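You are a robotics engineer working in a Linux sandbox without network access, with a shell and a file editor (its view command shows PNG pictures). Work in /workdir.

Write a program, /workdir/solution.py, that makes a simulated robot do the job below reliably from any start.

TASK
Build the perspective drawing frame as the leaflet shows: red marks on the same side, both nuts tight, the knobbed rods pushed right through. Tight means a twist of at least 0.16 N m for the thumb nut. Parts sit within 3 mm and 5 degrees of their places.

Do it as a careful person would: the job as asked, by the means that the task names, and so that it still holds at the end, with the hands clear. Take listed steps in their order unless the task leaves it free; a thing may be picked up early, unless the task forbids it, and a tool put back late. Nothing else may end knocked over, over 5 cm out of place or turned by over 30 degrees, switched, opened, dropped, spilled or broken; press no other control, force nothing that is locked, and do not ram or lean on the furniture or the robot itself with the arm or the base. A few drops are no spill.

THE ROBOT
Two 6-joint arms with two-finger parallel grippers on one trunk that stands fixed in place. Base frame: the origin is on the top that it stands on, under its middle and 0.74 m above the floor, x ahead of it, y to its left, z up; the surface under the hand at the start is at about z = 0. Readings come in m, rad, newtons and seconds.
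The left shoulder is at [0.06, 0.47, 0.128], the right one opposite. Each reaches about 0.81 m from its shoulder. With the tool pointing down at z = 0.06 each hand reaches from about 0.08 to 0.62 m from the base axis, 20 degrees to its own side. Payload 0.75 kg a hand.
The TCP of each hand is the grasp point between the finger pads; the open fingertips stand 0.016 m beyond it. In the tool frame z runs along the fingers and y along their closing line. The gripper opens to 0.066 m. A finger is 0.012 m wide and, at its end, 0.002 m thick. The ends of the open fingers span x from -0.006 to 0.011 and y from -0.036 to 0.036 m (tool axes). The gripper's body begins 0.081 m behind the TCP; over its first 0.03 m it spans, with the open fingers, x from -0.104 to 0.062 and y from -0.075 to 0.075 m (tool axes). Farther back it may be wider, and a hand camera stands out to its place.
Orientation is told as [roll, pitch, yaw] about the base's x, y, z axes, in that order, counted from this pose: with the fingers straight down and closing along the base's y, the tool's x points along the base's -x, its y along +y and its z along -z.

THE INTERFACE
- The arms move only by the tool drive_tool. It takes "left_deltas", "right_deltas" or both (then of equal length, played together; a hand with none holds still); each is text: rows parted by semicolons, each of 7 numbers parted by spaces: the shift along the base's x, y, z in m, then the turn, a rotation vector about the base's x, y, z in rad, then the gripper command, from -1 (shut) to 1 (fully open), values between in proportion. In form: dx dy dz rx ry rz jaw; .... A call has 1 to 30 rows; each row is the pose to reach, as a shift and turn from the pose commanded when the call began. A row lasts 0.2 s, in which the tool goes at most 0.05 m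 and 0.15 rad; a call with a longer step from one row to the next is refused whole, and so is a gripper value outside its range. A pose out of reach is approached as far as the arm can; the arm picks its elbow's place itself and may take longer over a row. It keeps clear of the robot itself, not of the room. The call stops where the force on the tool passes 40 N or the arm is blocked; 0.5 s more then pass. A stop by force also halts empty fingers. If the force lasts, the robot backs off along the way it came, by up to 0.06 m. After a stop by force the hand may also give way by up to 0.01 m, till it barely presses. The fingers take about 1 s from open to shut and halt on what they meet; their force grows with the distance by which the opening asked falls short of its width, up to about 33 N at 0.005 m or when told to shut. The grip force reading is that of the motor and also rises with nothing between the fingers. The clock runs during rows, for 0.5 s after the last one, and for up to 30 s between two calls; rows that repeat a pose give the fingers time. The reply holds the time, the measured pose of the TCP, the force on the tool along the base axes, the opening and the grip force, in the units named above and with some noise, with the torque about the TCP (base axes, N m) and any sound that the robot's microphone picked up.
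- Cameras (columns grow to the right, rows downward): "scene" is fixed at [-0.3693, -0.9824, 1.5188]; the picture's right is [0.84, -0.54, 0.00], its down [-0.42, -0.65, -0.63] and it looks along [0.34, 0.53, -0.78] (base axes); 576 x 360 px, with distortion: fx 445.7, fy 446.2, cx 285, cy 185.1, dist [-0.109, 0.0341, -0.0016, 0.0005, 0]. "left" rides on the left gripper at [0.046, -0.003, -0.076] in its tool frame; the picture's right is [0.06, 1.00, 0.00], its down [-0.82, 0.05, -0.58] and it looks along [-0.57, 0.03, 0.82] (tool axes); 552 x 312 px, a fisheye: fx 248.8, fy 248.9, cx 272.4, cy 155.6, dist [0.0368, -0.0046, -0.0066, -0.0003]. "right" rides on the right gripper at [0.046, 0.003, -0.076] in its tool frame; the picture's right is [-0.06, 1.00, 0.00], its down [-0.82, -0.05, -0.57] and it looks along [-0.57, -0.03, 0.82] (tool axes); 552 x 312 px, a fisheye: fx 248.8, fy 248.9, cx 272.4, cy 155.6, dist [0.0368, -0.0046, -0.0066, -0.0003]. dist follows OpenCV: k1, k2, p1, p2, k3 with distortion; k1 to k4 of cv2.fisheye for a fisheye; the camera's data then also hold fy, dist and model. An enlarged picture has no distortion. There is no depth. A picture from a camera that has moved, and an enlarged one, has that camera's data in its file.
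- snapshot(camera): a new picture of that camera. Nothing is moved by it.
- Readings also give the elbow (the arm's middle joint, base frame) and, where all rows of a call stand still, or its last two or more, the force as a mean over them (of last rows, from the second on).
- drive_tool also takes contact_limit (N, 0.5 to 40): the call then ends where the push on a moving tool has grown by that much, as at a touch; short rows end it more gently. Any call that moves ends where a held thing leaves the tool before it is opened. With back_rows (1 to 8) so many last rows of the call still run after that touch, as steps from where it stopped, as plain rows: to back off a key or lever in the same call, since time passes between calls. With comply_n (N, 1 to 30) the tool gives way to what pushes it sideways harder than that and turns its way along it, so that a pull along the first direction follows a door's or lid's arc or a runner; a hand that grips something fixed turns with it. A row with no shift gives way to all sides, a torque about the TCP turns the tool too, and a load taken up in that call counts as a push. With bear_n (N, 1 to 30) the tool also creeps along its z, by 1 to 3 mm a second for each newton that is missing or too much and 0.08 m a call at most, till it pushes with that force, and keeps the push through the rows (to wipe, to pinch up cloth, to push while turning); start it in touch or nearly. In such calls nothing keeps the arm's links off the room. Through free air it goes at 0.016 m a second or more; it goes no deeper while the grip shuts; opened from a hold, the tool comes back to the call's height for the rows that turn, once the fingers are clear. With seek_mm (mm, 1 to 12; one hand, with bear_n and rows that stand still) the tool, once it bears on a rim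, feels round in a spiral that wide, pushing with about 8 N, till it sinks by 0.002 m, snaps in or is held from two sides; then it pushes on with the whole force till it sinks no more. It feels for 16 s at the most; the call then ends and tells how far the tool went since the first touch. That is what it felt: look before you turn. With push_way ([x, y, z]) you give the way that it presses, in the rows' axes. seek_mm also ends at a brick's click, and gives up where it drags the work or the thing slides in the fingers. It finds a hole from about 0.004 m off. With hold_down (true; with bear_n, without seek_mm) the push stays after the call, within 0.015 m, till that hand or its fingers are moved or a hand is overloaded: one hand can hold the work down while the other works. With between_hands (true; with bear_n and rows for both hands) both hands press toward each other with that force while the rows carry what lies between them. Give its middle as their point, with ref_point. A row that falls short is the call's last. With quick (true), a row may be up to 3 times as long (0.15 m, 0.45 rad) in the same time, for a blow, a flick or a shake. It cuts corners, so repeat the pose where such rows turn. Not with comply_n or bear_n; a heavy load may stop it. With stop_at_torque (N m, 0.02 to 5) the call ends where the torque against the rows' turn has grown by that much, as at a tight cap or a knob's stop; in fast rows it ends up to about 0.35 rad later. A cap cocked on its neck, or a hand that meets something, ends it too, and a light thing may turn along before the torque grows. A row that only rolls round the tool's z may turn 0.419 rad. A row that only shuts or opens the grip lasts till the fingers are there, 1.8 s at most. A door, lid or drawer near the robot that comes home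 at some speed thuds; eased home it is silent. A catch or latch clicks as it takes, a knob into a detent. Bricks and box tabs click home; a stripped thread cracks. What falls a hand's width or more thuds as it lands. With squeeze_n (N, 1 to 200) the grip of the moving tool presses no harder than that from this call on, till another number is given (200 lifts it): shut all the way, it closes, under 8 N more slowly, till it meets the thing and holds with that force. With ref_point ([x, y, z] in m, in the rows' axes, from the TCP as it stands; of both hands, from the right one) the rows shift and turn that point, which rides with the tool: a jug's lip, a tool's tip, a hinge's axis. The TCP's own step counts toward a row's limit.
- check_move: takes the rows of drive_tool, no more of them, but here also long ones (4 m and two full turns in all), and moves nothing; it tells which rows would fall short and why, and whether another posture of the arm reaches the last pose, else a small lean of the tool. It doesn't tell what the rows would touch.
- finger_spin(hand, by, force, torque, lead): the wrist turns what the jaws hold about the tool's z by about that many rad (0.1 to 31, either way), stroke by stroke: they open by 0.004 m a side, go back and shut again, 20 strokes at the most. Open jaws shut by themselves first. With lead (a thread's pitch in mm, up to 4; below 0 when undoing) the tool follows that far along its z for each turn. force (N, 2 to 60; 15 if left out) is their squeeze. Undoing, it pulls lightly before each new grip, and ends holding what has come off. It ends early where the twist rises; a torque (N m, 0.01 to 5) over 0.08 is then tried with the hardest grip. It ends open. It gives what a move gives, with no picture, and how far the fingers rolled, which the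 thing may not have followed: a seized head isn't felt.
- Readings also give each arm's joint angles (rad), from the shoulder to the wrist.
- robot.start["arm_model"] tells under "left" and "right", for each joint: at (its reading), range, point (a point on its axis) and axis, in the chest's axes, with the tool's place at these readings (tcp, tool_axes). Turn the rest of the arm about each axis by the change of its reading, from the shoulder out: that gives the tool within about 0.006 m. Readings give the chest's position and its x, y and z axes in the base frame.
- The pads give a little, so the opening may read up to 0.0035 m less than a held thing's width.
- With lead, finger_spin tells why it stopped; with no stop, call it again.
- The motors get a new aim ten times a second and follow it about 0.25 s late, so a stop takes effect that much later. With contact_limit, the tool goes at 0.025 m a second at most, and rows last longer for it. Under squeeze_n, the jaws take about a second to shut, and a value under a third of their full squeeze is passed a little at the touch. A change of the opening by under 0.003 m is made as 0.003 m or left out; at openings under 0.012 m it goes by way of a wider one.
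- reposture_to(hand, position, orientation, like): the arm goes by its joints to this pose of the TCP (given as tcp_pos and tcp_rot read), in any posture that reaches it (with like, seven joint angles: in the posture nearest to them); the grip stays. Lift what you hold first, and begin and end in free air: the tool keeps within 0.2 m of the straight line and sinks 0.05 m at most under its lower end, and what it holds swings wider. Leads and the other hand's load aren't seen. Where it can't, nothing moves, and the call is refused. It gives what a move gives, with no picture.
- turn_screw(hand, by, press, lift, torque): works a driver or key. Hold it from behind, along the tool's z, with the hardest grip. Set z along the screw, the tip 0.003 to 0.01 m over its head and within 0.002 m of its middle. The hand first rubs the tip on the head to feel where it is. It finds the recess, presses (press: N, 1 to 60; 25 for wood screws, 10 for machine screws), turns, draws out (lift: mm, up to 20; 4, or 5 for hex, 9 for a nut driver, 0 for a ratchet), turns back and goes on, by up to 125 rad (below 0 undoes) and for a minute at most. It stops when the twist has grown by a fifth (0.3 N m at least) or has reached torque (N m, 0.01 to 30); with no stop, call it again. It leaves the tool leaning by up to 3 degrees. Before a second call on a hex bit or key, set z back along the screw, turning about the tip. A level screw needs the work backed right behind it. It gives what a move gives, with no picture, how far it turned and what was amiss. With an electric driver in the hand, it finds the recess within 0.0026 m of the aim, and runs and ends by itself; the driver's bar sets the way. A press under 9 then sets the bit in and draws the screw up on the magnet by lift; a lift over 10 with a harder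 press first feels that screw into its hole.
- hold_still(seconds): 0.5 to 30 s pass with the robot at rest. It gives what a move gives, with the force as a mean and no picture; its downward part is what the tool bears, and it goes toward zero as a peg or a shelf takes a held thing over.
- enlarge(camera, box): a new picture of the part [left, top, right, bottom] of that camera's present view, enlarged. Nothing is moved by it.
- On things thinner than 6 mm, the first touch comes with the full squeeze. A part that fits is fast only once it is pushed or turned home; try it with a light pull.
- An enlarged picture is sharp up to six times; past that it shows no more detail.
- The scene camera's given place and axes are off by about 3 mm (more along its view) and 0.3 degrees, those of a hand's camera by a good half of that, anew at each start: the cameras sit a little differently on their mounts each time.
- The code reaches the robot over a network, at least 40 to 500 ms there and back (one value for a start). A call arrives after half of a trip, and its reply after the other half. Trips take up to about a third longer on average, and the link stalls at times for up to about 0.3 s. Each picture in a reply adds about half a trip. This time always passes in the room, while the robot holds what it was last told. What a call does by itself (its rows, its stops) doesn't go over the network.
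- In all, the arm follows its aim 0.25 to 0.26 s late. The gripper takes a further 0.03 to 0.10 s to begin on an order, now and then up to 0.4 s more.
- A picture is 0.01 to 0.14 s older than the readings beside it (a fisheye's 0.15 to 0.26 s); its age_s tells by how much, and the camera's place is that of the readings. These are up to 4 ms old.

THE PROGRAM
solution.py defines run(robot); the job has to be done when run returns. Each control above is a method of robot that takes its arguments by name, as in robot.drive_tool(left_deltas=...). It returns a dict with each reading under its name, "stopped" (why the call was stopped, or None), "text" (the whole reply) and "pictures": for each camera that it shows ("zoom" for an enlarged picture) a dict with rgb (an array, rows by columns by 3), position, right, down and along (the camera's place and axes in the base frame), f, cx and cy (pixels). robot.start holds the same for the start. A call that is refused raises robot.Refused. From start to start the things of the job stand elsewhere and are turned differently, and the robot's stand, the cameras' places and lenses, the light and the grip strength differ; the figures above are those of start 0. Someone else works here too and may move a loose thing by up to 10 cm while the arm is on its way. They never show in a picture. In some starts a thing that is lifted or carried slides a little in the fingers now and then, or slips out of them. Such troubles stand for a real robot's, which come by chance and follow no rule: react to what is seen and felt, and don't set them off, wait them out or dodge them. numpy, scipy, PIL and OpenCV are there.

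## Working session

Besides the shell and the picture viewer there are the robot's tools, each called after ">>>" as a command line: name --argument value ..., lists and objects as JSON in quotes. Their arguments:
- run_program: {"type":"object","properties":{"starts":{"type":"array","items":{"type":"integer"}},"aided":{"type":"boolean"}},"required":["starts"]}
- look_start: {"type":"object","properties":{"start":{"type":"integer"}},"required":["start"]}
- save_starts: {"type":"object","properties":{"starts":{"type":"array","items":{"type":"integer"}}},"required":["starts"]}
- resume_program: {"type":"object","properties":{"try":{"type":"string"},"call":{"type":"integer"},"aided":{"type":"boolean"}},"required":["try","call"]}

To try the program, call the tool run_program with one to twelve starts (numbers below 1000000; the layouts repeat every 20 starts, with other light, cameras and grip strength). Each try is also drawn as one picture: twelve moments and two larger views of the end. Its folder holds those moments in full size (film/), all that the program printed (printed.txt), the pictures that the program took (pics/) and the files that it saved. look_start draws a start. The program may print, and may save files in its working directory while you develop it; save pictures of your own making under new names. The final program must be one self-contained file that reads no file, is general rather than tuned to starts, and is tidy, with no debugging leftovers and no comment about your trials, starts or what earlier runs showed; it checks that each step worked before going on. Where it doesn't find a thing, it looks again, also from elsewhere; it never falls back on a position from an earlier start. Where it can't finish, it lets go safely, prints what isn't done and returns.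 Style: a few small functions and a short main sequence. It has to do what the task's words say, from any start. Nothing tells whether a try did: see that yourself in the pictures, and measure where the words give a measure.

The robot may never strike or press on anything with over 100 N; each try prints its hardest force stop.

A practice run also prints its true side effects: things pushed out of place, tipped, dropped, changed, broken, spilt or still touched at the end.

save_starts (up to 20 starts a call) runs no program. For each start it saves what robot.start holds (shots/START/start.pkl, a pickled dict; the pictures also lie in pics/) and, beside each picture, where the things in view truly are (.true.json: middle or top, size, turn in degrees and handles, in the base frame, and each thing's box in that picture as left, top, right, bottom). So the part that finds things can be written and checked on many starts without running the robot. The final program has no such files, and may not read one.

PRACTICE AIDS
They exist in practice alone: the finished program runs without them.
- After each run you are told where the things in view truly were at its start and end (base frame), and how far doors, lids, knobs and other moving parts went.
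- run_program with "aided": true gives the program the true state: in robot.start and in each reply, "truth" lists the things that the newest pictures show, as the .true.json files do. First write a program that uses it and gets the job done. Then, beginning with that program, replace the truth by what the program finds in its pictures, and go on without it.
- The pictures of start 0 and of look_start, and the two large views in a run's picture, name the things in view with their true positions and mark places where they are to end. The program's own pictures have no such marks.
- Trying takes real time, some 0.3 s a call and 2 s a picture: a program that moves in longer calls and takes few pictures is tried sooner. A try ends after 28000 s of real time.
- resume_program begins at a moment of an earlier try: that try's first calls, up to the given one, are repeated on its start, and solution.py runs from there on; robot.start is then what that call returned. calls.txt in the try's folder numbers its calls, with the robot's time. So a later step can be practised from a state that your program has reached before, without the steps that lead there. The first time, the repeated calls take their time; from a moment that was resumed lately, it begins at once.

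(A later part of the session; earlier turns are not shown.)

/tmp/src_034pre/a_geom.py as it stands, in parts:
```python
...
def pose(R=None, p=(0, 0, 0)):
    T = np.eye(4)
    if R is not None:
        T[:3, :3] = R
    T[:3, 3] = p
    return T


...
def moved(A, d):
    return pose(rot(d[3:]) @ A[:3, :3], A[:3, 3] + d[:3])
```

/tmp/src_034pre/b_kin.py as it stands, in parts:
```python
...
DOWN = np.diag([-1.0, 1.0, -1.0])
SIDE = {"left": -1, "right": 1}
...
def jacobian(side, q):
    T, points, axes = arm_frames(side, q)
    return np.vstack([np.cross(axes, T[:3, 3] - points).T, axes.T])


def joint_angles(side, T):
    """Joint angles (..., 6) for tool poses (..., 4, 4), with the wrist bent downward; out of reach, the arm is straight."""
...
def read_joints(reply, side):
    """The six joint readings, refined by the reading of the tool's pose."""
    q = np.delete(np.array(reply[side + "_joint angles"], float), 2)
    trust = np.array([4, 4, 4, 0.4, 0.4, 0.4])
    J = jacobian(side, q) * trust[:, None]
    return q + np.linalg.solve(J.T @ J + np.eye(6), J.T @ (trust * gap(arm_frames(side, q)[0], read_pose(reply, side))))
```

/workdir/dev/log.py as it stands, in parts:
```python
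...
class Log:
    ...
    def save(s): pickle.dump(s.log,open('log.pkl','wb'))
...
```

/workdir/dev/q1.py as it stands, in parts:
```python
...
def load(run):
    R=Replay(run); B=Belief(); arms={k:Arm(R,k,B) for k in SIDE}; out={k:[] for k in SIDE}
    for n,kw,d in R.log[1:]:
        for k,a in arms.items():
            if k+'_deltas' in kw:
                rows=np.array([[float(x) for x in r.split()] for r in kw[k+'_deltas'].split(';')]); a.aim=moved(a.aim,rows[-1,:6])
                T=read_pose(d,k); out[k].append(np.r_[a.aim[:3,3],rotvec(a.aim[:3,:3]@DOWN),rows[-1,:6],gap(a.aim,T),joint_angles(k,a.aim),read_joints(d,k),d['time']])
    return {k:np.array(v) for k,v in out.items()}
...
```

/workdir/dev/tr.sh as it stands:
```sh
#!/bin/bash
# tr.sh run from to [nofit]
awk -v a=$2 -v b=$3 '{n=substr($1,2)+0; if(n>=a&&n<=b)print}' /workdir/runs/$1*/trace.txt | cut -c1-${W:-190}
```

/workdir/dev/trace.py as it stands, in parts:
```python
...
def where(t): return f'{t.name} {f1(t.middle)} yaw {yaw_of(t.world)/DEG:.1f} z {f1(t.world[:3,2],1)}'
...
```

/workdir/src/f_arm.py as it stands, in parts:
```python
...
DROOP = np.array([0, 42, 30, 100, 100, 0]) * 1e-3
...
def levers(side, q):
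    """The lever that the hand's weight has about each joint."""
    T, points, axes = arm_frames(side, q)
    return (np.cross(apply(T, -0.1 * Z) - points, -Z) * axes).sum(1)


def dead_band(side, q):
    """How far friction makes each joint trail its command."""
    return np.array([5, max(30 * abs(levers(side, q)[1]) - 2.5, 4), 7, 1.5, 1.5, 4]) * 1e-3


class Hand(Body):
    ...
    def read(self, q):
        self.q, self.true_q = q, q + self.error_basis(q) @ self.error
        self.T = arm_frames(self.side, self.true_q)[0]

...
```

```bash
cd /workdir; W=165 dev/tr.sh 034_start312 136 160 | grep -v "fit@" | cut -c1-165 | head -40; W=165 dev/tr.sh 034_start312 204 216 | grep -v "fit@" | cut -c1-165; python3 - <<'EOF'
import pickle
L=pickle.load(open('/workdir/runs/034_start312/log.pkl','rb'))
for k in (146,150,179): print(k,L[k][2]['left_joint angles'],L[k][2]['right_joint angles'])
EOF
```

```text
[136 417s]    l n8 to (264.5 -101.8 161.6) miss (-0.3 -2.5 3.9)(-0.4 -0.1 -0.1) F(5.3 -10.9 1.0) op 25.6 sag(-1 15 -15 1 15 -0) 
[137 417s] look -> True off (3.5 0.3 32.0)(0.2 -0.4 0.0)
[138 421s]    l n13 to (263.9 -101.6 152.6) miss (0.7 -0.6 4.7)(-0.6 -0.4 -0.2) F(5.6 -10.7 0.7) op 25.6 push 
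[138 421s] peck -> upright aside (0.0 -0.6) False (1.6 1.2 23.7)
[139 424s]    l n9 to (264.4 -101.7 161.6) miss (1.6 -0.6 6.9)(-0.7 -0.4 -0.0) F(4.2 -10.0 2.6) op 25.6 sag(-2 12 -15 1 15 -1) 
[140 427s]    l n8 to (264.4 -101.7 161.6) miss (1.5 -1.4 3.4)(-0.4 -0.1 -0.0) F(3.0 -7.1 -0.5) op 25.6 sag(-3 15 -15 2 15 -2) 
[141 429s]    l n8 to (264.4 -101.7 161.6) miss (0.4 -1.7 5.5)(-0.5 -0.5 -0.2) F(5.8 -11.6 1.4) op 25.6 sag(-2 15 -15 0 15 -2) 
[142 429s] look -> True off (2.1 1.9 34.0)(0.6 -0.4 -0.3)
[143 432s]    l n8 to (264.4 -102.0 161.1) miss (0.7 -2.3 5.8)(-0.5 -0.2 0.1) F(4.3 -11.9 1.3) op 25.6 sag(-2 15 -15 -0 15 -0) 
[144 435s]    l n8 to (264.4 -102.0 161.1) miss (0.4 -1.1 5.4)(-0.5 -0.4 -0.2) F(4.8 -10.0 1.3) op 25.6 sag(-1 15 -15 -1 15 -1) 
[145 437s]    l n8 to (264.4 -102.0 161.1) miss (0.5 -2.0 6.0)(-0.7 -0.2 -0.2) F(4.9 -11.4 2.1) op 25.6 sag(-1 15 -15 1 15 -2) 
[146 437s] look -> True off (3.6 1.4 33.7)(0.3 -0.6 -0.1)
[147 441s]    l n13 to (265.0 -101.8 152.0) miss (0.3 -1.7 6.9)(-0.9 -0.4 -0.1) F(4.3 -6.9 0.5) op 25.6 push 
[147 441s] peck -> upright aside (0.0 0.6) False (3.4 2.2 25.9)
[148 444s]    l n9 to (264.4 -101.7 161.0) miss (1.4 -1.8 5.0)(-0.7 -0.6 -0.2) F(6.2 -11.0 2.1) op 25.6 sag(-1 15 -15 -2 15 -4) 
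[149 446s]    l n8 to (264.4 -101.7 161.0) miss (1.5 -0.9 5.3)(-0.7 -0.2 0.1) F(5.3 -11.2 1.5) op 25.6 sag(-2 13 -15 -0 15 -4) 
[150 449s]    l n8 to (264.4 -101.7 161.0) miss (0.7 -1.2 4.3)(-0.7 -0.4 0.2) F(5.3 -11.4 2.2) op 25.6 sag(-2 11 -15 -1 11 -4) 
[151 449s] look -> True off (2.6 1.8 32.3)(0.5 -0.6 0.2)
[152 453s]    l n14 to (264.5 -101.0 152.2) miss (-0.2 -1.2 4.1)(-0.3 -0.3 -0.3) F(5.3 -10.5 1.0) op 25.6 push 
[152 453s] peck -> upright aside (-0.6 0.0) False (1.1 0.8 23.1)
[153 456s]    l n9 to (264.4 -101.6 161.2) miss (-0.1 -1.6 2.4)(-0.2 0.0 0.0) F(5.5 -11.1 2.1) op 25.6 sag(-2 14 -15 0 15 -2) 
[154 458s]    l n8 to (264.4 -101.6 161.2) miss (0.0 -3.4 4.5)(-0.6 -0.4 -0.2) F(5.6 -10.7 1.1) op 25.6 sag(-0 15 -15 -1 15 -1) 
[155 461s]    l n8 to (264.4 -101.6 161.2) miss (1.1 -0.7 5.2)(-0.9 -0.4 0.0) F(5.5 -11.2 1.8) op 25.6 sag(-1 10 -13 0 9 -3) 
[156 461s] look -> True off (2.5 2.5 32.7)(0.5 -1.0 -0.1)
[157 465s]    l n14 to (264.3 -102.4 152.6) miss (-0.8 -0.7 4.1)(-0.2 -0.3 -0.4) F(4.4 -10.4 1.6) op 25.6 push 
[157 465s] peck -> upright aside (0.6 0.0) False (1.8 -0.1 23.1)
[158 468s]    l n9 to (264.4 -101.8 161.6) miss (1.0 -1.0 1.7)(-0.1 0.1 -0.1) F(6.3 -11.0 1.5) op 25.6 sag(-3 15 -15 3 15 -4) 
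[159 468s] look -> True off (1.1 1.0 29.7)(-0.1 -0.2 -0.1)
[160 472s]    l n13 to (263.9 -101.1 152.7) miss (0.4 -1.5 6.0)(-0.8 -0.6 -0.1) F(4.5 -9.9 2.3) op 25.6 push 
[160 472s] peck -> upright aside (-0.6 -0.6) False (2.3 1.5 25.0)
[204 572s]    l n5 to (264.6 -102.5 187.0) miss (0.3 -2.2 3.0)(-0.3 -0.0 -0.3) F(-4.7 10.8 -4.4) op 25.6 push 
[204 572s] TROUBLE in install the upright does not go into its seat
[204 572s] recover keep=True
[204 572s] install ===== upright
[205 573s]    l n2 to (264.4 -101.7 187.2) miss (-0.5 0.0 2.3)(-0.1 0.0 -0.0) F(-3.9 7.3 -5.0) op 25.6 sag(-2 12 -15 -0 15 -1) 
[206 573s] look -> True off (0.4 -0.5 56.7)(-0.1 -0.3 -0.3)
[207 576s]    l n9 to (264.4 -102.1 161.1) miss (-0.2 -1.8 4.1)(-0.6 -0.5 -0.3) F(5.4 -10.5 1.2) op 25.6 sag(-0 11 -15 -3 13 -4) 
[208 579s]    l n8 to (264.4 -102.1 161.1) miss (1.4 -1.1 3.1)(-0.3 -0.1 0.2) F(4.2 -11.2 2.1) op 25.6 sag(-1 13 -15 -2 15 -2) 
[209 581s]    l n8 to (264.4 -102.1 161.1) miss (1.0 -2.8 3.1)(-0.7 0.0 -0.3) F(5.7 -11.7 2.3) op 25.6 sag(-2 15 -15 1 15 -5) 
[210 581s] look -> True off (3.7 1.4 31.2)(0.1 -0.7 -0.2)
[211 584s]    l n8 to (264.4 -102.4 161.0) miss (1.5 -1.7 4.3)(-0.6 -0.3 0.1) F(5.7 -11.6 1.8) op 25.6 sag(-2 15 -15 1 15 -4) 
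[212 587s]    l n8 to (264.4 -102.4 161.0) miss (1.3 -1.7 6.2)(-0.5 -0.4 -0.1) F(4.9 -9.4 0.4) op 25.6 sag(-3 15 -15 0 15 -4) 
[213 589s]    l n8 to (264.4 -102.4 161.0) miss (-0.1 -1.6 6.6)(-0.5 -0.5 -0.2) F(1.6 -1.9 -1.4) op 25.6 sag(-2 15 -15 -1 15 -4) 
[214 589s] look -> True off (2.9 1.5 34.3)(0.6 -0.4 -0.2)
[215 594s]    l n14 to (264.4 -102.0 152.0) miss (0.1 -0.9 5.4)(-0.6 -0.4 -0.4) F(5.2 -10.6 1.3) op 25.6 push 
[215 594s] peck -> upright aside (0.0 0.0) False (2.0 1.3 24.4)
[216 596s]    l n9 to (264.4 -102.0 161.0) miss (0.0 -1.3 6.0)(-0.7 -0.4 0.2) F(4.7 -9.9 2.0) op 25.6 sag(-1 11 -15 -2 13 -1) Traceback (most recent call last):
  File "<stdin>", line 3, in <module>
KeyError: 'left_joint angles'
```

```bash
cd /workdir; cat dev/log.py; cat src/b_kin.py | head -75; ls dev
```

```text
import pickle, time
class Log:
    def __init__(s,robot):
        s.robot=robot; s.log=[]; s.start=s.last=robot.start; s.Refused=robot.Refused; s.add('start',{},robot.start)
    def add(s,name,kw,r):
        d={k:v for k,v in r.items() if k!='pictures'}
        d['pictures']={c:{k:v for k,v in p.items() if k!='rgb'} for c,p in r.get('pictures',{}).items()}
        s.log.append((name,kw,d))
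        if 'left_tcp_pos' in r: s.last=r
    def __getattr__(s,name):
        f=getattr(s.robot,name)
        def g(**kw):
            r=f(**kw); s.add(name,kw,r); return r
        return g
    def save(s): pickle.dump(s.log,open('log.pkl','wb'))
def text(rows): return "; ".join(" ".join(f"{v:.5f}" for v in r) for r in rows)
def tool(p,yaw=0,tilt=0): return pose(rot(Z*yaw)@rot(-Y*tilt)@DOWN,p)
np.set_printoptions(precision=1,suppress=True,linewidth=200)
BOARDS=[[0.271, -0.028], [0.309, 0.025], [0.334, -0.016], [0.384, 0.043], [0.226, 0.078], [0.342, 0.003], [0.361, -0.023], [0.247, 0.069], [0.371, -0.044], [0.308, 0.022], [0.252, 0.072], [0.238, 0.032], [0.331, -0.044], [0.27, 0.011], [0.189, 0.087], [0.205, 0.03], [0.171, 0.011], [0.357, -0.127], [0.287, 0.029], [0.384, -0.003]]
def layout(robot):
    b=[t['centre'][:2] for t in robot.start['truth'] if 'board' in t['name']][0]
    return int(np.argmin(np.linalg.norm(np.array(BOARDS)-b,axis=1)))


# ---------------------------------------------------------------- the arms' geometry

DOWN = np.diag([-1.0, 1.0, -1.0])
SIDE = {"left": -1, "right": 1}
UPPER_ARM, ELBOW_BEND, FOREARM, HAND_LENGTH = 0.30594, 0.19740, 0.300, 0.1997
JOINT_LOW = np.array([-1.2, -1.4, 0.4, -2.6, 0.1, -3.054])
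JOINT_HIGH = np.array([2.2, 1.222, 2.9, 2.6, 2.199, 3.054])
LENS = np.array([0.046, 0.0, -0.076])


def shoulder(side):
    return np.array([0.06, -0.47 * SIDE[side], 0.128])


def arm_frames(side, q):
    """Tool pose, and a point and the axis of each joint, for six joint angles."""
    s = SIDE[side]
    R1 = rot(Z * s * q[0])
    elbow = shoulder(side) + R1 @ rot(Y * (q[1] + ELBOW_BEND)) @ Z * UPPER_ARM
    R3 = R1 @ rot(Y * (q[1] + q[2]))
    wrist = elbow + R3[:, 2] * FOREARM
    R4 = R3 @ rot(Z * s * q[3])
    R6 = R4 @ rot(Y * q[4]) @ rot(Z * s * q[5])
    points = np.array([shoulder(side), shoulder(side), elbow, wrist, wrist, wrist])
    axes = np.array([Z * s, R1[:, 1], R1[:, 1], R3[:, 2] * s, R4[:, 1], R6[:, 2] * s])
    return pose(R6, wrist + R6[:, 2] * HAND_LENGTH), points, axes


def jacobian(side, q):
    T, points, axes = arm_frames(side, q)
    return np.vstack([np.cross(axes, T[:3, 3] - points).T, axes.T])


def joint_angles(side, T):
    """Joint angles (..., 6) for tool poses (..., 4, 4), with the wrist bent downward; out of reach, the arm is straight."""
    s = SIDE[side]
    w = T[..., :3, 3] - T[..., :3, 2] * HAND_LENGTH - shoulder(side)
    heading, far = np.arctan2(w[..., 1], w[..., 0]), np.linalg.norm(w, axis=-1)
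    lift = np.arccos(np.clip((UPPER_ARM ** 2 + far ** 2 - FOREARM ** 2) / (2 * UPPER_ARM * far), -1, 1))
    fold = np.arccos(np.clip((far ** 2 - UPPER_ARM ** 2 - FOREARM ** 2) / (2 * UPPER_ARM * FOREARM), -1, 1))
    upper = np.arccos(w[..., 2] / far) - lift
    ch, sh, cf, sf = np.cos(heading), np.sin(heading), np.cos(upper + fold), np.sin(upper + fold)
    back = np.stack([ch * cf, sh * cf, -sf, -sh, ch, 0 * ch, ch * sf, sh * sf, cf], -1)
    M = back.reshape(*ch.shape, 3, 3) @ T[..., :3, :3]
    roll, spin = np.arctan2(M[..., 1, 2], M[..., 0, 2]), np.arctan2(M[..., 2, 1], -M[..., 2, 0])
    pitch = np.arccos(np.clip(M[..., 2, 2], -1, 1))
    return np.stack([s * heading, upper - ELBOW_BEND, fold + ELBOW_BEND, s * roll, pitch, s * spin], -1)


def leeway(q):
    """How far each joint is from its limits, and the wrist from standing right over the shoulder."""
    out = UPPER_ARM * np.sin(q[..., 1:2] + ELBOW_BEND) + FOREARM * np.sin(q[..., 1:2] + q[..., 2:3])
    return np.concatenate([np.minimum(q - JOINT_LOW, JOINT_HIGH - q), 5 * (out - 0.06)], -1)


def within_limits(q, margin):
    return leeway(q).min(-1) > margin


def read_pose(reply, side):
    return pose(Rotation.from_euler("xyz", reply[side + "_tcp_rot"]).as_matrix() @ DOWN, reply[side + "_tcp_pos"])


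def read_joints(reply, side):
    """The six joint readings, refined by the reading of the tool's pose."""
    q = np.delete(np.array(reply[side + "_joint angles"], float), 2)
    trust = np.array([4, 4, 4, 0.4, 0.4, 0.4])
    J = jacobian(side, q) * trust[:, None]
    return q + np.linalg.solve(J.T @ J + np.eye(6), J.T @ (trust * gap(arm_frames(side, q)[0], read_pose(reply, side))))
b1.py
b2.py
b3.py
base.py
bo.sh
cover.py
d1.py
draw.py
e.py
explore.py
fr.py
fr2.py
fr3.py
fr4.py
j1.py
k1.py
k2.py
k3.py
lay.py
lib0.py
log.py
ly.py
ly2.py
m1.py
m2.py
m3.py
m4.py
mk.sh
mock.py
mont.py
n1.py
nuts.py
ov.sh
p1.py
pl.py
pl2.py
q0.py
q1.py
q2.py
q3.py
rec.py
rs.py
s1.py
sb.py
sb2.py
sb3.py
sheet.py
sum.sh
sv.py
t1.py
tr.sh
trace.py
tru.py
tru2.py
tw.py
util.py
v1.py
v2.py
views.py
x1.py
x2.py
x3.py
x4.py
x5.py
x6.py
x7.py
```

```bash
cd /workdir/dev; cat > fr5.py <<'EOF'
"""joint errors at the ends of free moves"""
import sys,pickle,glob,re,numpy as np
src=''.join(open(f).read() for f in sorted(glob.glob('/workdir/src/[a-f]_*.py'))); exec(src)
D=[]
for run,d in enumerate(sorted(glob.glob('/workdir/runs/03[34]_*'))):
    L=pickle.load(open(d+'/log.pkl','rb')); free={int(m.group(1)) for m in re.finditer(r'^\[(\d+) \d+s\]\s+[lr] n\d+ to .* sag\([^)]*\) *$',open(d+'/trace.txt').read(),re.M)}
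    aim={}; hist={s:[] for s in SIDE}
    for k,(n,kw,r) in enumerate(L):
        if n=='reposture_to': aim[kw['hand']]=pose(Rotation.from_euler('xyz',kw['orientation']).as_matrix()@DOWN,kw['position']); hist[kw['hand']]=[]
        if n=='drive_tool':
            s='left' if 'left_deltas' in kw else 'right'
            rows=np.array([list(map(float,x.split()))[:6] for x in kw[s+'_deltas'].split(';')])
            P=[moved(aim[s],x) for x in rows]; aim[s]=P[-1]; hist[s]+=[joint_angles(s,T) for T in P]
            if k in free:
                H=np.array(hist[s][-60:]); q=read_joints(r,s); st=np.diff(H,axis=0); run_=np.zeros(6)
                for x in st:
                    x=x*(np.abs(x)>3e-4); run_=np.where(x*run_<0,x,run_+x)
                D.append(np.r_[run,s=='right',k,q,q-H[-1],run_,levers(s,q),r[s+'_opening']])
np.save('/tmp/fr5.npy',np.array(D)); print(len(D))
EOF
python3 fr5.py; cat > /tmp/an.py <<'EOF'
import numpy as np
np.set_printoptions(precision=1,suppress=True,linewidth=200)
D=np.load('/tmp/fr5.npy'); run,arm=D[:,0],D[:,1]; q,e,rn,lv=D[:,3:9],D[:,9:15]*1e3,D[:,15:21]*1e3,D[:,21:27]
DR=np.array([0,42,30,100,100,0]); 
for j in range(6):
    band=np.array([5+0*lv[:,1],np.maximum(30*abs(lv[:,1])-2.5,4),7+0*lv[:,1],1.5+0*lv[:,1],1.5+0*lv[:,1],4+0*lv[:,1]])[j]
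    ok=np.abs(rn[:,j])>2*band+10; s=np.sign(rn[:,j]); r=e[:,j]-DR[j]*lv[:,j]+s*band
    out=[];r1=[];r2=[];r3=[]
    for a in np.unique(run*2+arm):
        m=ok&(run*2+arm==a)
        if m.sum()<20: continue
        A=np.c_[np.ones(m.sum()),lv[m,j],-s[m]*band[m]]; c=np.linalg.lstsq(A,r[m],rcond=None)[0]; out.append(c); r3+=list(r[m]-A@c)
        c=np.linalg.lstsq(A[:,:2],r[m],rcond=None)[0]; r2+=list(r[m]-A[:,:2]@c)
    out=np.array(out)
    print(j,ok.sum(),'raw %.1f offs+droop %.1f +band %.1f'%(r[ok].std(),np.std(r2),np.std(r3)),'offset',out[:,0].mean().round(1),out[:,0].std().round(1),'droop',out[:,1].mean().round(1),out[:,1].std().round(1),'band x',(1+out[:,2]).mean().round(2),out[:,2].std().round(2),(1+out[:,2]).min().round(2),(1+out[:,2]).max().round(2))
j=1; s=np.sign(rn[:,j]); ok=np.abs(rn[:,j])>40
for j in (1,2):
  s=np.sign(rn[:,j]); ok=np.abs(rn[:,j])>35
  for lo in np.arange(0,0.65,0.08):
    m=ok&(abs(lv[:,j])>lo)&(abs(lv[:,j])<lo+.08)
    if m.sum()>5: print(j,'%.2f'%lo,m.sum(),*[f'{e[m&(s==k),j].mean():.1f}±{e[m&(s==k),j].std():.1f}' for k in (1,-1)])
EOF
python3 /tmp/an.py
```

```text
5066
0 4140 raw 3.5 offs+droop 3.3 +band 3.2 offset 0.1 1.1 droop 0.0 0.0 band x 0.98 0.16 0.58 1.32
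1 4620 raw 4.2 offs+droop 3.4 +band 3.3 offset -3.5 1.9 droop 10.6 5.1 band x 1.09 0.06 0.95 1.22
2 4950 raw 6.6 offs+droop 5.3 +band 5.1 offset 6.5 15.7 droop -23.7 59.2 band x 1.17 0.12 0.94 1.42
3 3795 raw 3.7 offs+droop 3.4 +band 3.4 offset -0.6 0.9 droop 3.7 48.6 band x 1.41 0.36 0.81 2.45
4 4894 raw 5.0 offs+droop 4.3 +band 4.3 offset 0.9 1.5 droop -20.0 57.1 band x 1.07 0.35 0.29 2.08
5 4364 raw 5.4 offs+droop 5.0 +band 4.9 offset -0.6 1.9 droop -0.0 0.0 band x 1.19 0.24 0.75 1.57
1 0.08 419 nan±nan 8.1±3.2
1 0.16 493 3.4±3.0 11.5±3.8
1 0.24 485 4.3±3.2 19.5±3.1
1 0.32 793 7.0±3.4 24.4±3.2
1 0.40 831 7.7±3.3 30.6±4.5
1 0.48 856 9.6±4.1 38.3±4.3
1 0.56 200 12.3±5.7 47.3±7.1
2 0.08 12 -0.2±3.0 18.3±5.9
2 0.16 188 -1.1±2.9 16.1±4.2
2 0.24 4119 -0.0±5.3 16.4±6.2
2 0.32 329 -7.8±14.2 15.8±7.4/tmp/an.py:21: RuntimeWarning: Mean of empty slice.
  if m.sum()>5: print(j,'%.2f'%lo,m.sum(),*[f'{e[m&(s==k),j].mean():.1f}±{e[m&(s==k),j].std():.1f}' for k in (1,-1)])
numpy/_core/_methods.py:144: RuntimeWarning: invalid value encountered in scalar divide
  ret = ret.dtype.type(ret / rcount)
numpy/_core/_methods.py:222: RuntimeWarning: Degrees of freedom <= 0 for slice
  ret = _var(a, axis=axis, dtype=dtype, out=out, ddof=ddof,
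numpy/_core/_methods.py:180: RuntimeWarning: invalid value encountered in divide
  arrmean = um.true_divide(arrmean, div, out=arrmean,
numpy/_core/_methods.py:214: RuntimeWarning: invalid value encountered in scalar divide
  ret = ret.dtype.type(ret / rcount)
```

```bash
cd /workdir/dev; cat > /tmp/an.py <<'EOF'
import numpy as np,glob
exec(''.join(open(f).read() for f in sorted(glob.glob('/workdir/src/[a-f]_*.py'))))
np.set_printoptions(precision=1,suppress=True,linewidth=200)
D=np.load('/tmp/fr5.npy'); run,arm=D[:,0],D[:,1]; q,e,rn,lv=D[:,3:9],D[:,9:15]*1e3,D[:,15:21]*1e3,D[:,21:27]
band=np.array([dead_band('left' if a==0 else 'right',x) for a,x in zip(arm,q)])*1e3
r=e-DROOP*1e3*lv+np.sign(rn)*band; ok=(np.abs(rn)>2*band+8)
for lo,hi in zip((0.3,0.5,0.6,0.7,0.8,0.9,1.1,1.4,1.8,2.2),(0.5,0.6,0.7,0.8,0.9,1.1,1.4,1.8,2.2,3)):
    m=(q[:,2]>lo)&(q[:,2]<=hi)&ok[:,1]&ok[:,2]
    if m.sum()<3: continue
    dp=np.array([jacobian('left' if a==0 else 'right',x)[:3]@y for a,x,y in zip(arm[m],q[m],(r*ok)[m])])
    print(lo,m.sum(),'mean',r[m][:,[1,2,4]].mean(0),'std',r[m][:,[1,2,4]].std(0),'| up',r[m&(rn[:,2]>0)][:,[1,2,4]].mean(0),'dn',r[m&(rn[:,2]<0)][:,[1,2,4]].mean(0),'tool z %.1f±%.1f'%(dp[:,2].mean(),dp[:,2].std()))
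EOF
python3 /tmp/an.py 2>/dev/null; python3 - <<'EOF'
import pickle
L=pickle.load(open('/workdir/runs/034_start312/log.pkl','rb'))
for k in (145,149,150,158): print(k,L[k][2]['left_joint angles'],L[k][2]['text'][:150].replace('\n',' '))
EOF
grep "fetch upright" /workdir/runs/034*/trace.txt | cut -c15-28,40-150
```

```text
0.3 6 mean [ 5.3 -9.3  6. ] std [ 2.7 10.6  3.9] | up [3.9 3.2 2.5] dn [  6.  -15.5   7.7] tool z -0.3±3.1
0.5 16 mean [-0.3  6.  -4. ] std [ 5.9 11.3  5.8] | up [nan nan nan] dn [-0.3  6.  -4. ] tool z -1.7±0.9
0.6 54 mean [ 0.7  2.9 -2. ] std [ 6.6 12.4  7. ] | up [ 3.  -1.4  0.5] dn [-0.5  5.  -3.3] tool z -1.3±0.9
0.7 174 mean [  6.2 -10.2   6.4] std [ 7.6 16.7 10.4] | up [  8.2 -14.8   9.4] dn [ 1.2  1.1 -0.8] tool z -0.4±1.4
0.8 180 mean [ 3.8 -4.   1.9] std [4.7 8.9 6.6] | up [ 4.1 -4.3  1.8] dn [ 3.2 -3.5  2.1] tool z -0.8±1.1
0.9 417 mean [ 2.7 -2.9  1.8] std [4.1 7.9 5.8] | up [ 3.6 -4.6  2.6] dn [ 1.4 -0.6  0.6] tool z -0.5±1.0
1.1 1198 mean [ 0.7 -0.8  0.9] std [3.6 6.  4.7] | up [ 0.7 -1.4  0.6] dn [0.7 0.3 1.6] tool z -0.1±0.9
1.4 794 mean [ 0.1 -0.6  0.9] std [3.1 4.2 4. ] | up [-0.2 -1.   0.5] dn [0.5 0.1 1.6] tool z 0.1±0.9
1.8 1173 mean [-0.8 -0.8  1.3] std [3.3 3.6 3.3] | up [-1.2 -1.5  1.3] dn [0.2 0.9 1.3] tool z 0.4±0.9
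2.2 591 mean [-0.7 -0.2  1.2] std [3.9 3.7 4. ] | up [-1.1 -1.1  1.2] dn [-0.1  1.1  1.2] tool z 0.3±1.0
145 [1.133, 0.705, 0.0, 0.752, 0.278, 1.344, -0.564] time: 437.2 left_tcp_pos: [0.2677, -0.0992, 0.171] left_tcp_rot: [-0.064, -0.435, -1.665] left_force: [4.9, -11.4, 2.1] left_torque: [0.06, 0.0, 0.03]
149 [1.131, 0.696, 0.0, 0.768, 0.278, 1.335, -0.565] time: 446.5 left_tcp_pos: [0.2688, -0.0977, 0.1706] left_tcp_rot: [-0.063, -0.436, -1.663] left_force: [5.3, -11.2, 1.5] left_torque: [0.1, -0.01, 0.0
150 [1.133, 0.695, 0.0, 0.777, 0.274, 1.328, -0.562] time: 449.0 left_tcp_pos: [0.2679, -0.0981, 0.1697] left_tcp_rot: [-0.059, -0.435, -1.662] left_force: [5.3, -11.4, 2.2] left_torque: [0.11, -0.01, 0.
158 [1.131, 0.71, 0.0, 0.75, 0.278, 1.353, -0.562] time: 468.1 left_tcp_pos: [0.2681, -0.0978, 0.1675] left_tcp_rot: [-0.07, -0.424, -1.661] left_force: [6.3, -11.0, 1.5] left_torque: [0.03, 0.0, 0.03]
034_start300/t13 465s] fetch upright (375.9 280.4 80.3) yaw -92.1 z (0.0 -0.0 1.0) by left tilt 32 w 26 cost 3.6 cpu 203
034_start300/t46 539s] fetch upright (373.4 215.3 80.3) yaw -92.2 z (-0.0 -0.0 1.0) by left tilt 0 w 26 cost 0.0 cpu 207
034_start301/t9 219s] fetch upright (287.4 361.1 80.3) yaw -106.0 z (0.0 -0.0 1.0) by left tilt 16 w 26 cost 0.5 cpu 75
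034_start301/t1 266s] fetch upright (270.2 299.3 80.3) yaw -106.1 z (-0.0 0.0 1.0) by left tilt 0 w 26 cost 0.0 cpu 79
034_start302/t9 274s] fetch upright (275.1 359.9 80.3) yaw -57.0 z (-0.0 0.0 1.0) by left tilt 16 w 26 cost 1.5 cpu 94
034_start302/t12 325s] fetch upright (310.3 304.9 80.3) yaw -56.8 z (-0.0 0.0 1.0) by left tilt 0 w 26 cost 0.0 cpu 99
034_start303/t55 478s] fetch upright (254.0 346.4 80.3) yaw -90.1 z (-0.0 -0.0 1.0) by left tilt 16 w 26 cost 0.5 cpu 135
034_start303/t82 540s] fetch upright (254.6 282.3 80.3) yaw -89.9 z (-0.0 0.0 1.0) by left tilt 0 w 26 cost 0.0 cpu 140
034_start306/t6 268s] fetch upright (411.6 359.5 80.3) yaw -82.1 z (-0.0 0.0 1.0) by left tilt 16 w 26 cost 0.8 cpu 82
034_start306/t11 325s] fetch upright (422.0 296.1 80.3) yaw -81.9 z (-0.0 0.0 1.0) by left tilt 0 w 26 cost 0.0 cpu 87
034_start307/t7 224s] fetch upright (469.1 386.1 80.3) yaw -103.2 z (0.0 0.0 1.0) by left tilt 16 w 26 cost 0.5 cpu 72
034_start307/t02 279s] fetch upright (454.4 322.5 80.3) yaw -103.3 z (0.0 0.0 1.0) by left tilt 0 w 26 cost 0.0 cpu 77
034_start312/t07 342s] fetch upright (243.2 327.0 80.3) yaw -59.3 z (0.0 -0.0 1.0) by left tilt 24 w 26 cost 1.6 cpu 102
034_start312/t32 626s] fetch upright (277.8 272.0 80.3) yaw -59.0 z (0.0 -0.0 1.0) by left tilt 0 w 26 cost 0.0 cpu 114
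034_start314/t3 192s] fetch upright (480.9 306.0 80.3) yaw -97.2 z (-0.0 -0.0 1.0) by left tilt 16 w 26 cost 0.6 cpu 71
034_start314/t1 252s] fetch upright (472.1 240.2 80.3) yaw -97.2 z (-0.0 -0.0 1.0) by left tilt 0 w 26 cost 0.0 cpu 77
034_start315/t24 428s] fetch upright (315.4 343.5 80.3) yaw -126.6 z (0.0 0.0 1.0) by left tilt 16 w 26 cost 0.5 cpu 149
034_start315/t53 500s] fetch upright (277.0 291.2 80.3) yaw -126.6 z (-0.0 0.0 1.0) by left tilt 0 w 26 cost 0.0 cpu 153
034_start317/t83 646s] fetch upright (414.1 248.5 80.3) yaw -88.0 z (-0.0 -0.0 1.0) by left tilt 24 w 26 cost 1.5 cpu 255
034_start317/t05 703s] fetch upright (415.2 182.5 80.3) yaw -88.0 z (-0.0 0.0 1.0) by left tilt 0 w 26 cost 0.0 cpu 259
```

```bash
cd /workdir; cat > dev/moves.py <<'EOF'
"""moves.py run name from to: base-frame truth of things when they move"""
import sys,pickle,glob,numpy as np
L=pickle.load(open(glob.glob(f'/workdir/runs/{sys.argv[1]}*')[0]+'/log.pkl','rb')); seen=[]
for k,(n,kw,d) in enumerate(L[:int(sys.argv[4])+1]):
    for t in d.get('truth') or []:
        if any(w in t['name'] for w in sys.argv[2].split(',')):
            c=np.array(t['centre'])
            if not any(t['name']==m and np.abs(c-s).max()<0.0025 and abs(t['tilt']-tl)<5 for m,s,tl in seen):
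                seen.append((t['name'],c,t['tilt']))
                if k>=int(sys.argv[3]): print(k,t['name'].split()[-1],t['centre'],'t',t['tilt'],'y',t['yaw'])
EOF
W=150 dev/tr.sh 034_start307 226 235 | cut -c1-140; python3 dev/moves.py 034_start307 nut 0 266; echo; W=150 dev/tr.sh 034_start315 68 108 | grep -v "fit@.*hand\| n[0-9]* to" | cut -c1-150 | awk '!/fit@/ || /nut/' | head -30;  python3 dev/moves.py 034_start315 nut 0 110
```

```text
[226 552s]    r n40 to (472.7 -100.7 77.0) miss (-0.5 1.7 -0.4)(-0.2 0.2 0.2) F(-7.6 -6.2 -0.1) op 41.8 sag(4 6 -9 -3 5 2) 
[227 552s]    fit@227 nut 0.94x77 moved (3.8 1.6 1.1)(0.1 -0.2 0.1) 
[228 555s]    r n8 to (475.2 -99.1 57.0) miss (1.1 -3.3 -1.3)(0.2 0.1 -0.1) F(1.6 0.8 1.6) op 41.8 sag(-1 1 3 -1 -3 -1) 
[229 557s]    r n9 to (475.2 -99.1 57.0) miss (0.1 -0.2 -0.5)(0.0 -0.0 -0.1) F(-0.3 -1.0 1.0) op 41.8 sag(-1 1 4 -1 -4 0) 
[230 557s]    fit@230 nut 0.88x141 moved (-0.2 0.4 -0.6)(-0.1 0.0 0.1) 
[231 562s]    r n15 to (475.3 -98.8 22.0) miss (-0.5 1.4 1.5)(0.0 -0.0 0.0) F(1.1 1.3 2.6) op 41.8 sag(0 1 0 -1 -0 2) 
[234 567s]    r n8 to (474.0 -97.7 75.0) miss (-0.2 0.5 -1.2)(0.1 0.2 -0.0) F(0.1 -1.2 -2.4) op 42.2 sag(0 4 -2 -1 0 2) 
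[234 567s] TROUBLE in fetch the fingers missed the nut
[234 567s] TROUBLE in install the fingers missed the nut
[234 567s] recover keep=True
[235 568s]    l n2 to (199.9 421.4 290.3) miss (-0.2 0.2 0.0)(0.0 0.1 0.2) F(1.1 0.6 0.7) op 21.8 sag(-6 1 -6 -1 2 -12) 
0 nut [0.46, -0.04, 0.009] t 0 y 31.0
0 nut [0.476, -0.103, 0.009] t 0 y 148.0
231 nut [0.472, -0.195, 0.009] t 0 y 138.0

[70 222s]    found post [(76, '(345.5 416.5 7.9)'), (81, '(350.0 404.5 8.0)'), (19, '(368.0 457.5 7.9)')]
[70 222s] finds -> post (343.7 423.1 8.0) yaw 152.8 z (0.5 0.9 -0.0)
[71 254s] bring_board =====
[71 254s] fetch nut (351.3 7.8 10.8) yaw 23.8 z (-0.0 -0.0 1.0) by right tilt 0 w 24 cost 2.8 cpu 111
[73 270s]    fit@73 nut 0.33x19 moved (-15.6 29.8 27.8)(4.6 -1.8 2.3) REJECTED
[73 270s]    fit@73 nut 0.12x22 moved (-15.2 30.0 25.2)(4.1 -1.6 2.2) REJECTED
[73 270s] TROUBLE in fetch the nut is not where it was
[73 270s] recover keep=False
[102 334s] stays -> nut GONE
[102 334s]    found nut [(32, '(346.0 -220.3 0.0)'), (30, '(350.9 107.0 0.0)')]
[106 362s] closer nut (345.1 -219.0 0.1) 9
[106 362s]    fit@106 nut 0.78x82 moved (-0.3 0.4 0.8)(-0.1 0.0 -0.1) 
[106 362s]    fit@81 nut 0.39x6 moved (-0.7 0.0 -0.3)(0.1 0.0 -0.1) REJECTED
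[106 362s]    fit@82 nut 0.32x5 moved (-1.0 -0.2 -0.2)(0.0 0.1 -0.1) REJECTED
[106 362s]    fit@92 nut 0.91x27 moved (-0.7 0.9 0.2)(0.1 0.0 0.1) 
[106 362s]    fit@94 nut 0.88x29 moved (-0.2 0.2 -0.2)(0.0 -0.0 -0.1) 
[106 362s]    fit@95 nut 0.81x23 moved (-0.0 0.0 0.0)(0.0 -0.0 0.0) 
[106 362s]    fit@96 nut 0.30x4 moved (0.1 0.0 -0.0)(-0.0 0.0 0.0) REJECTED
[106 362s]    fit@98 nut 0.76x32 moved (1.5 -2.7 -1.8)(-0.1 -0.2 -0.0) 
[106 362s]    fit@100 nut 0.74x48 moved (0.8 -1.4 -1.6)(-0.2 -0.2 -0.2) 
[106 362s]    fit@102 nut 0.35x7 moved (0.1 -0.1 0.3)(0.0 -0.0 -0.0) REJECTED
[106 362s] finds -> nut (341.1 -221.8 10.8) yaw 38.6 z (-0.0 0.0 1.0)
[106 362s] stays -> nut GONE
[106 362s]    found nut [(31, '(350.1 104.2 0.0)'), (1, '(323.6 -226.0 25.0)'), (1, '(327.4 -214.0 25.0)')]
0 nut [0.343, 0.005, 0.009] t 0 y 93.0
0 nut [0.342, -0.225, 0.009] t 0 y 147.0
72 nut [0.35, 0.102, 0.009] t 0 y 91.0
```

```bash
cd /workdir; W=250 dev/tr.sh 034_start303 55 62 | grep -v "fit@" | cut -c1-230; python3 dev/moves.py 034_start303 rail,board 0 90; echo; W=250 dev/tr.sh 034_start317 50 57 | grep -v "fit@" | cut -c1-230;  python3 dev/moves.py 034_start317 rail,board 0 90; python3 dev/moves.py 034_start312 post 730 775
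```

```text
[55 196s]    r n15 to (180.9 -238.0 21.0) miss (-0.7 0.5 0.1)(0.1 0.1 0.1) F(-0.1 1.1 1.9) op 51.9 sag(0 0 -4 2 6 -2) 
[56 198s] fetch -> opening 33.6
[57 200s]    r n7 to (179.9 -238.1 60.0) miss (-0.1 -1.2 -2.4)(-0.4 0.1 -0.4) F(-0.2 -0.9 -4.0) op 33.6 sag(0 4 -2 2 3 -2) 
[57 200s] put_down (170.0 -250.0 0.0)
[58 204s]    r n14 to (170.1 -250.1 61.1) miss (0.3 -0.5 -0.3)(0.0 -0.2 -0.2) F(2.0 3.2 -1.9) op 33.6 sag(0 3 1 2 3 2) 
[61 209s]    resume r (0.2 -0.3 0.0)(-0.1 -0.1 0.0)  
[61 209s]    r n10 to (170.3 -250.1 28.3) miss (0.0 0.6 3.5)(0.2 -0.2 0.5) F(0.2 -0.9 -1.2) op 0.0 sag(0 0 0 0 0 0) stopped in row 11 (right hand): the held thing left the tool; the commanded pose is now the measured one
[61 209s] TROUBLE in put_down the right arm was stopped: stopped in row 11 (right hand): the held thing left the tool; the commanded pose is now the measured one
[61 209s] recover keep=False
[62 210s]    l n2 to (199.5 418.5 290.7) miss (-0.8 0.9 -1.6)(0.2 0.4 0.2) F(-1.2 1.2 -0.8) op 0.0 sag(3 -2 -3 -1 -1 3) 
0 board [0.384, 0.043, 0.019] t 0 y 177.0
0 rail [0.178, -0.237, 0.008] t 0 y -140.0
45 board [0.382, 0.028, 0.019] t 0 y -180.0
57 rail [0.177, -0.238, 0.046] t 0 y -140.0
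58 rail [0.166, -0.249, 0.049] t 0 y -46.0
60 rail [0.173, -0.243, 0.008] t 0 y -47.0

[51 204s]    r n8 to (117.0 -181.9 56.0) miss (-0.2 -0.2 -0.3)(-0.1 -0.0 -0.0) F(0.7 -0.6 1.9) op 52.1 sag(-0 -1 -1 0 2 -5) 
[53 209s]    r n15 to (117.3 -182.1 21.0) miss (-1.1 0.8 -0.2)(-0.0 0.1 -0.1) F(0.2 0.2 1.2) op 52.1 sag(2 1 -3 2 2 -2) 
[54 210s] fetch -> opening 33.8
[56 213s]    resume r (0.0 0.9 0.3)(0.2 -0.1 0.0)  
[56 213s]    r n7 to (115.7 -181.2 60.3) miss (0.5 0.2 -4.7)(0.1 -0.1 0.1) F(-0.5 1.5 -0.4) op 0.0 sag(0 0 0 0 0 0) stopped in row 6 (right hand): the held thing left the tool; the commanded pose is now the measured one
[56 213s] recover keep=False
[57 214s]    l n2 to (200.1 419.5 291.2) miss (-1.3 1.7 -1.7)(0.2 0.3 0.1) F(-0.5 -0.1 -0.6) op 65.9 sag(2 -4 0 1 0 1) 
0 board [0.357, -0.127, 0.019] t 0 y -82.0
0 rail [0.12, -0.185, 0.008] t 0 y 135.0
44 board [0.354, -0.1, 0.019] t 0 y -91.0
740 post [0.422, 0.343, 0.07] t 1 y 24.0
741 post [0.175, -0.071, 0.036] t 90 y -173.0
```

```bash
cd /workdir; cat > dev/slips.py <<'EOF'
import sys,pickle,glob,re,numpy as np,os
n=0
for d in sorted(glob.glob('/workdir/runs/0*')):
    if not os.path.exists(d+'/log.pkl') or d.split('/')[-1]<(sys.argv[1] if len(sys.argv)>1 else ''): continue
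    try: L=pickle.load(open(d+'/log.pkl','rb'))
    except Exception: continue
    tr=open(d+'/trace.txt').read() if os.path.exists(d+'/trace.txt') else ''
    F=[(int(m.group(1)),float(m.group(2)),m.group(3)) for m in re.finditer(r'\[(\d+) (\d+)s\] fetch (\w+)',tr) if m.group(3)]
    G=[(int(m.group(1)),float(m.group(2))) for m in re.finditer(r'\[(\d+) (\d+)s\] fetch ->',tr)]; n+=len(G)
    for k,(nm,kw,r) in enumerate(L):
        if 'left the tool' in (r.get('stopped') or '') or 'thud' in r.get('text',''):
            g=[x for x in G if x[0]<=k]; f=[x for x in F if x[0]<=k]
            s='left' if 'left_deltas' in kw else 'right'
            print(d[-12:],k,f[-1][2] if f else '?','grip#',len(g),'dt',round(r['time']-g[-1][1]) if g else '','z',r.get(s+'_tcp_pos',[0,0,0])[2],'L' if 'left the' in (r.get('stopped') or '') else '','thud' if 'thud' in r['text'] else '')
print(n,'grips')
EOF
python3 dev/slips.py; ls runs | wc -l
```

```text
/021_start11 79 nut grip# 1 dt 143 z 0.2044 L 
/021_start11 182 nut grip# 3 dt 152 z 0.1933 L 
/024_start11 238 nut grip# 3 dt 201 z 0.1989 L 
025_start208 37 ? grip# 0 dt  z 0.0502 L 
025_start208 76 ? grip# 0 dt  z 0.0485 L 
025_start211 523 nut grip# 10 dt 225 z 0.1943 L 
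028_start240 117 ? grip# 0 dt  z 0.0406 L 
028_start243 78 ? grip# 0 dt  z 0.0421 L 
028_start245 191 ? grip# 0 dt  z 0.0235 L 
028_start245 248 ? grip# 0 dt  z 0.0522 L 
028_start246 58 ? grip# 0 dt  z 0.041 L 
028_start246 97 ? grip# 0 dt  z 0.0427 L 
028_start246 422 rod grip# 3 dt 102 z 0.2272  thud
028_start247 46 ? grip# 0 dt  z 0.0439 L 
028_start247 57 ? grip# 0 dt  z 0.0443 L 
028_start248 174 ? grip# 0 dt  z 0.0444 L 
028_start249 58 ? grip# 0 dt  z 0.0357 L 
028_start249 223 rod grip# 5 dt 10 z 0.3661 L thud
033_start302 250 nut grip# 7 dt 30 z 0.2086  thud
033_start303 427 nut grip# 10 dt 40 z 0.2012  thud
033_start317 322 nut grip# 9 dt 32 z 0.204  thud
034_start303 60 rail grip# 1 dt 10 z 0.0335 L 
034_start312 741 post grip# 12 dt 12 z 0.1692 L thud
034_start317 55 rail grip# 1 dt 2 z 0.056 L 
396 grips
111
```

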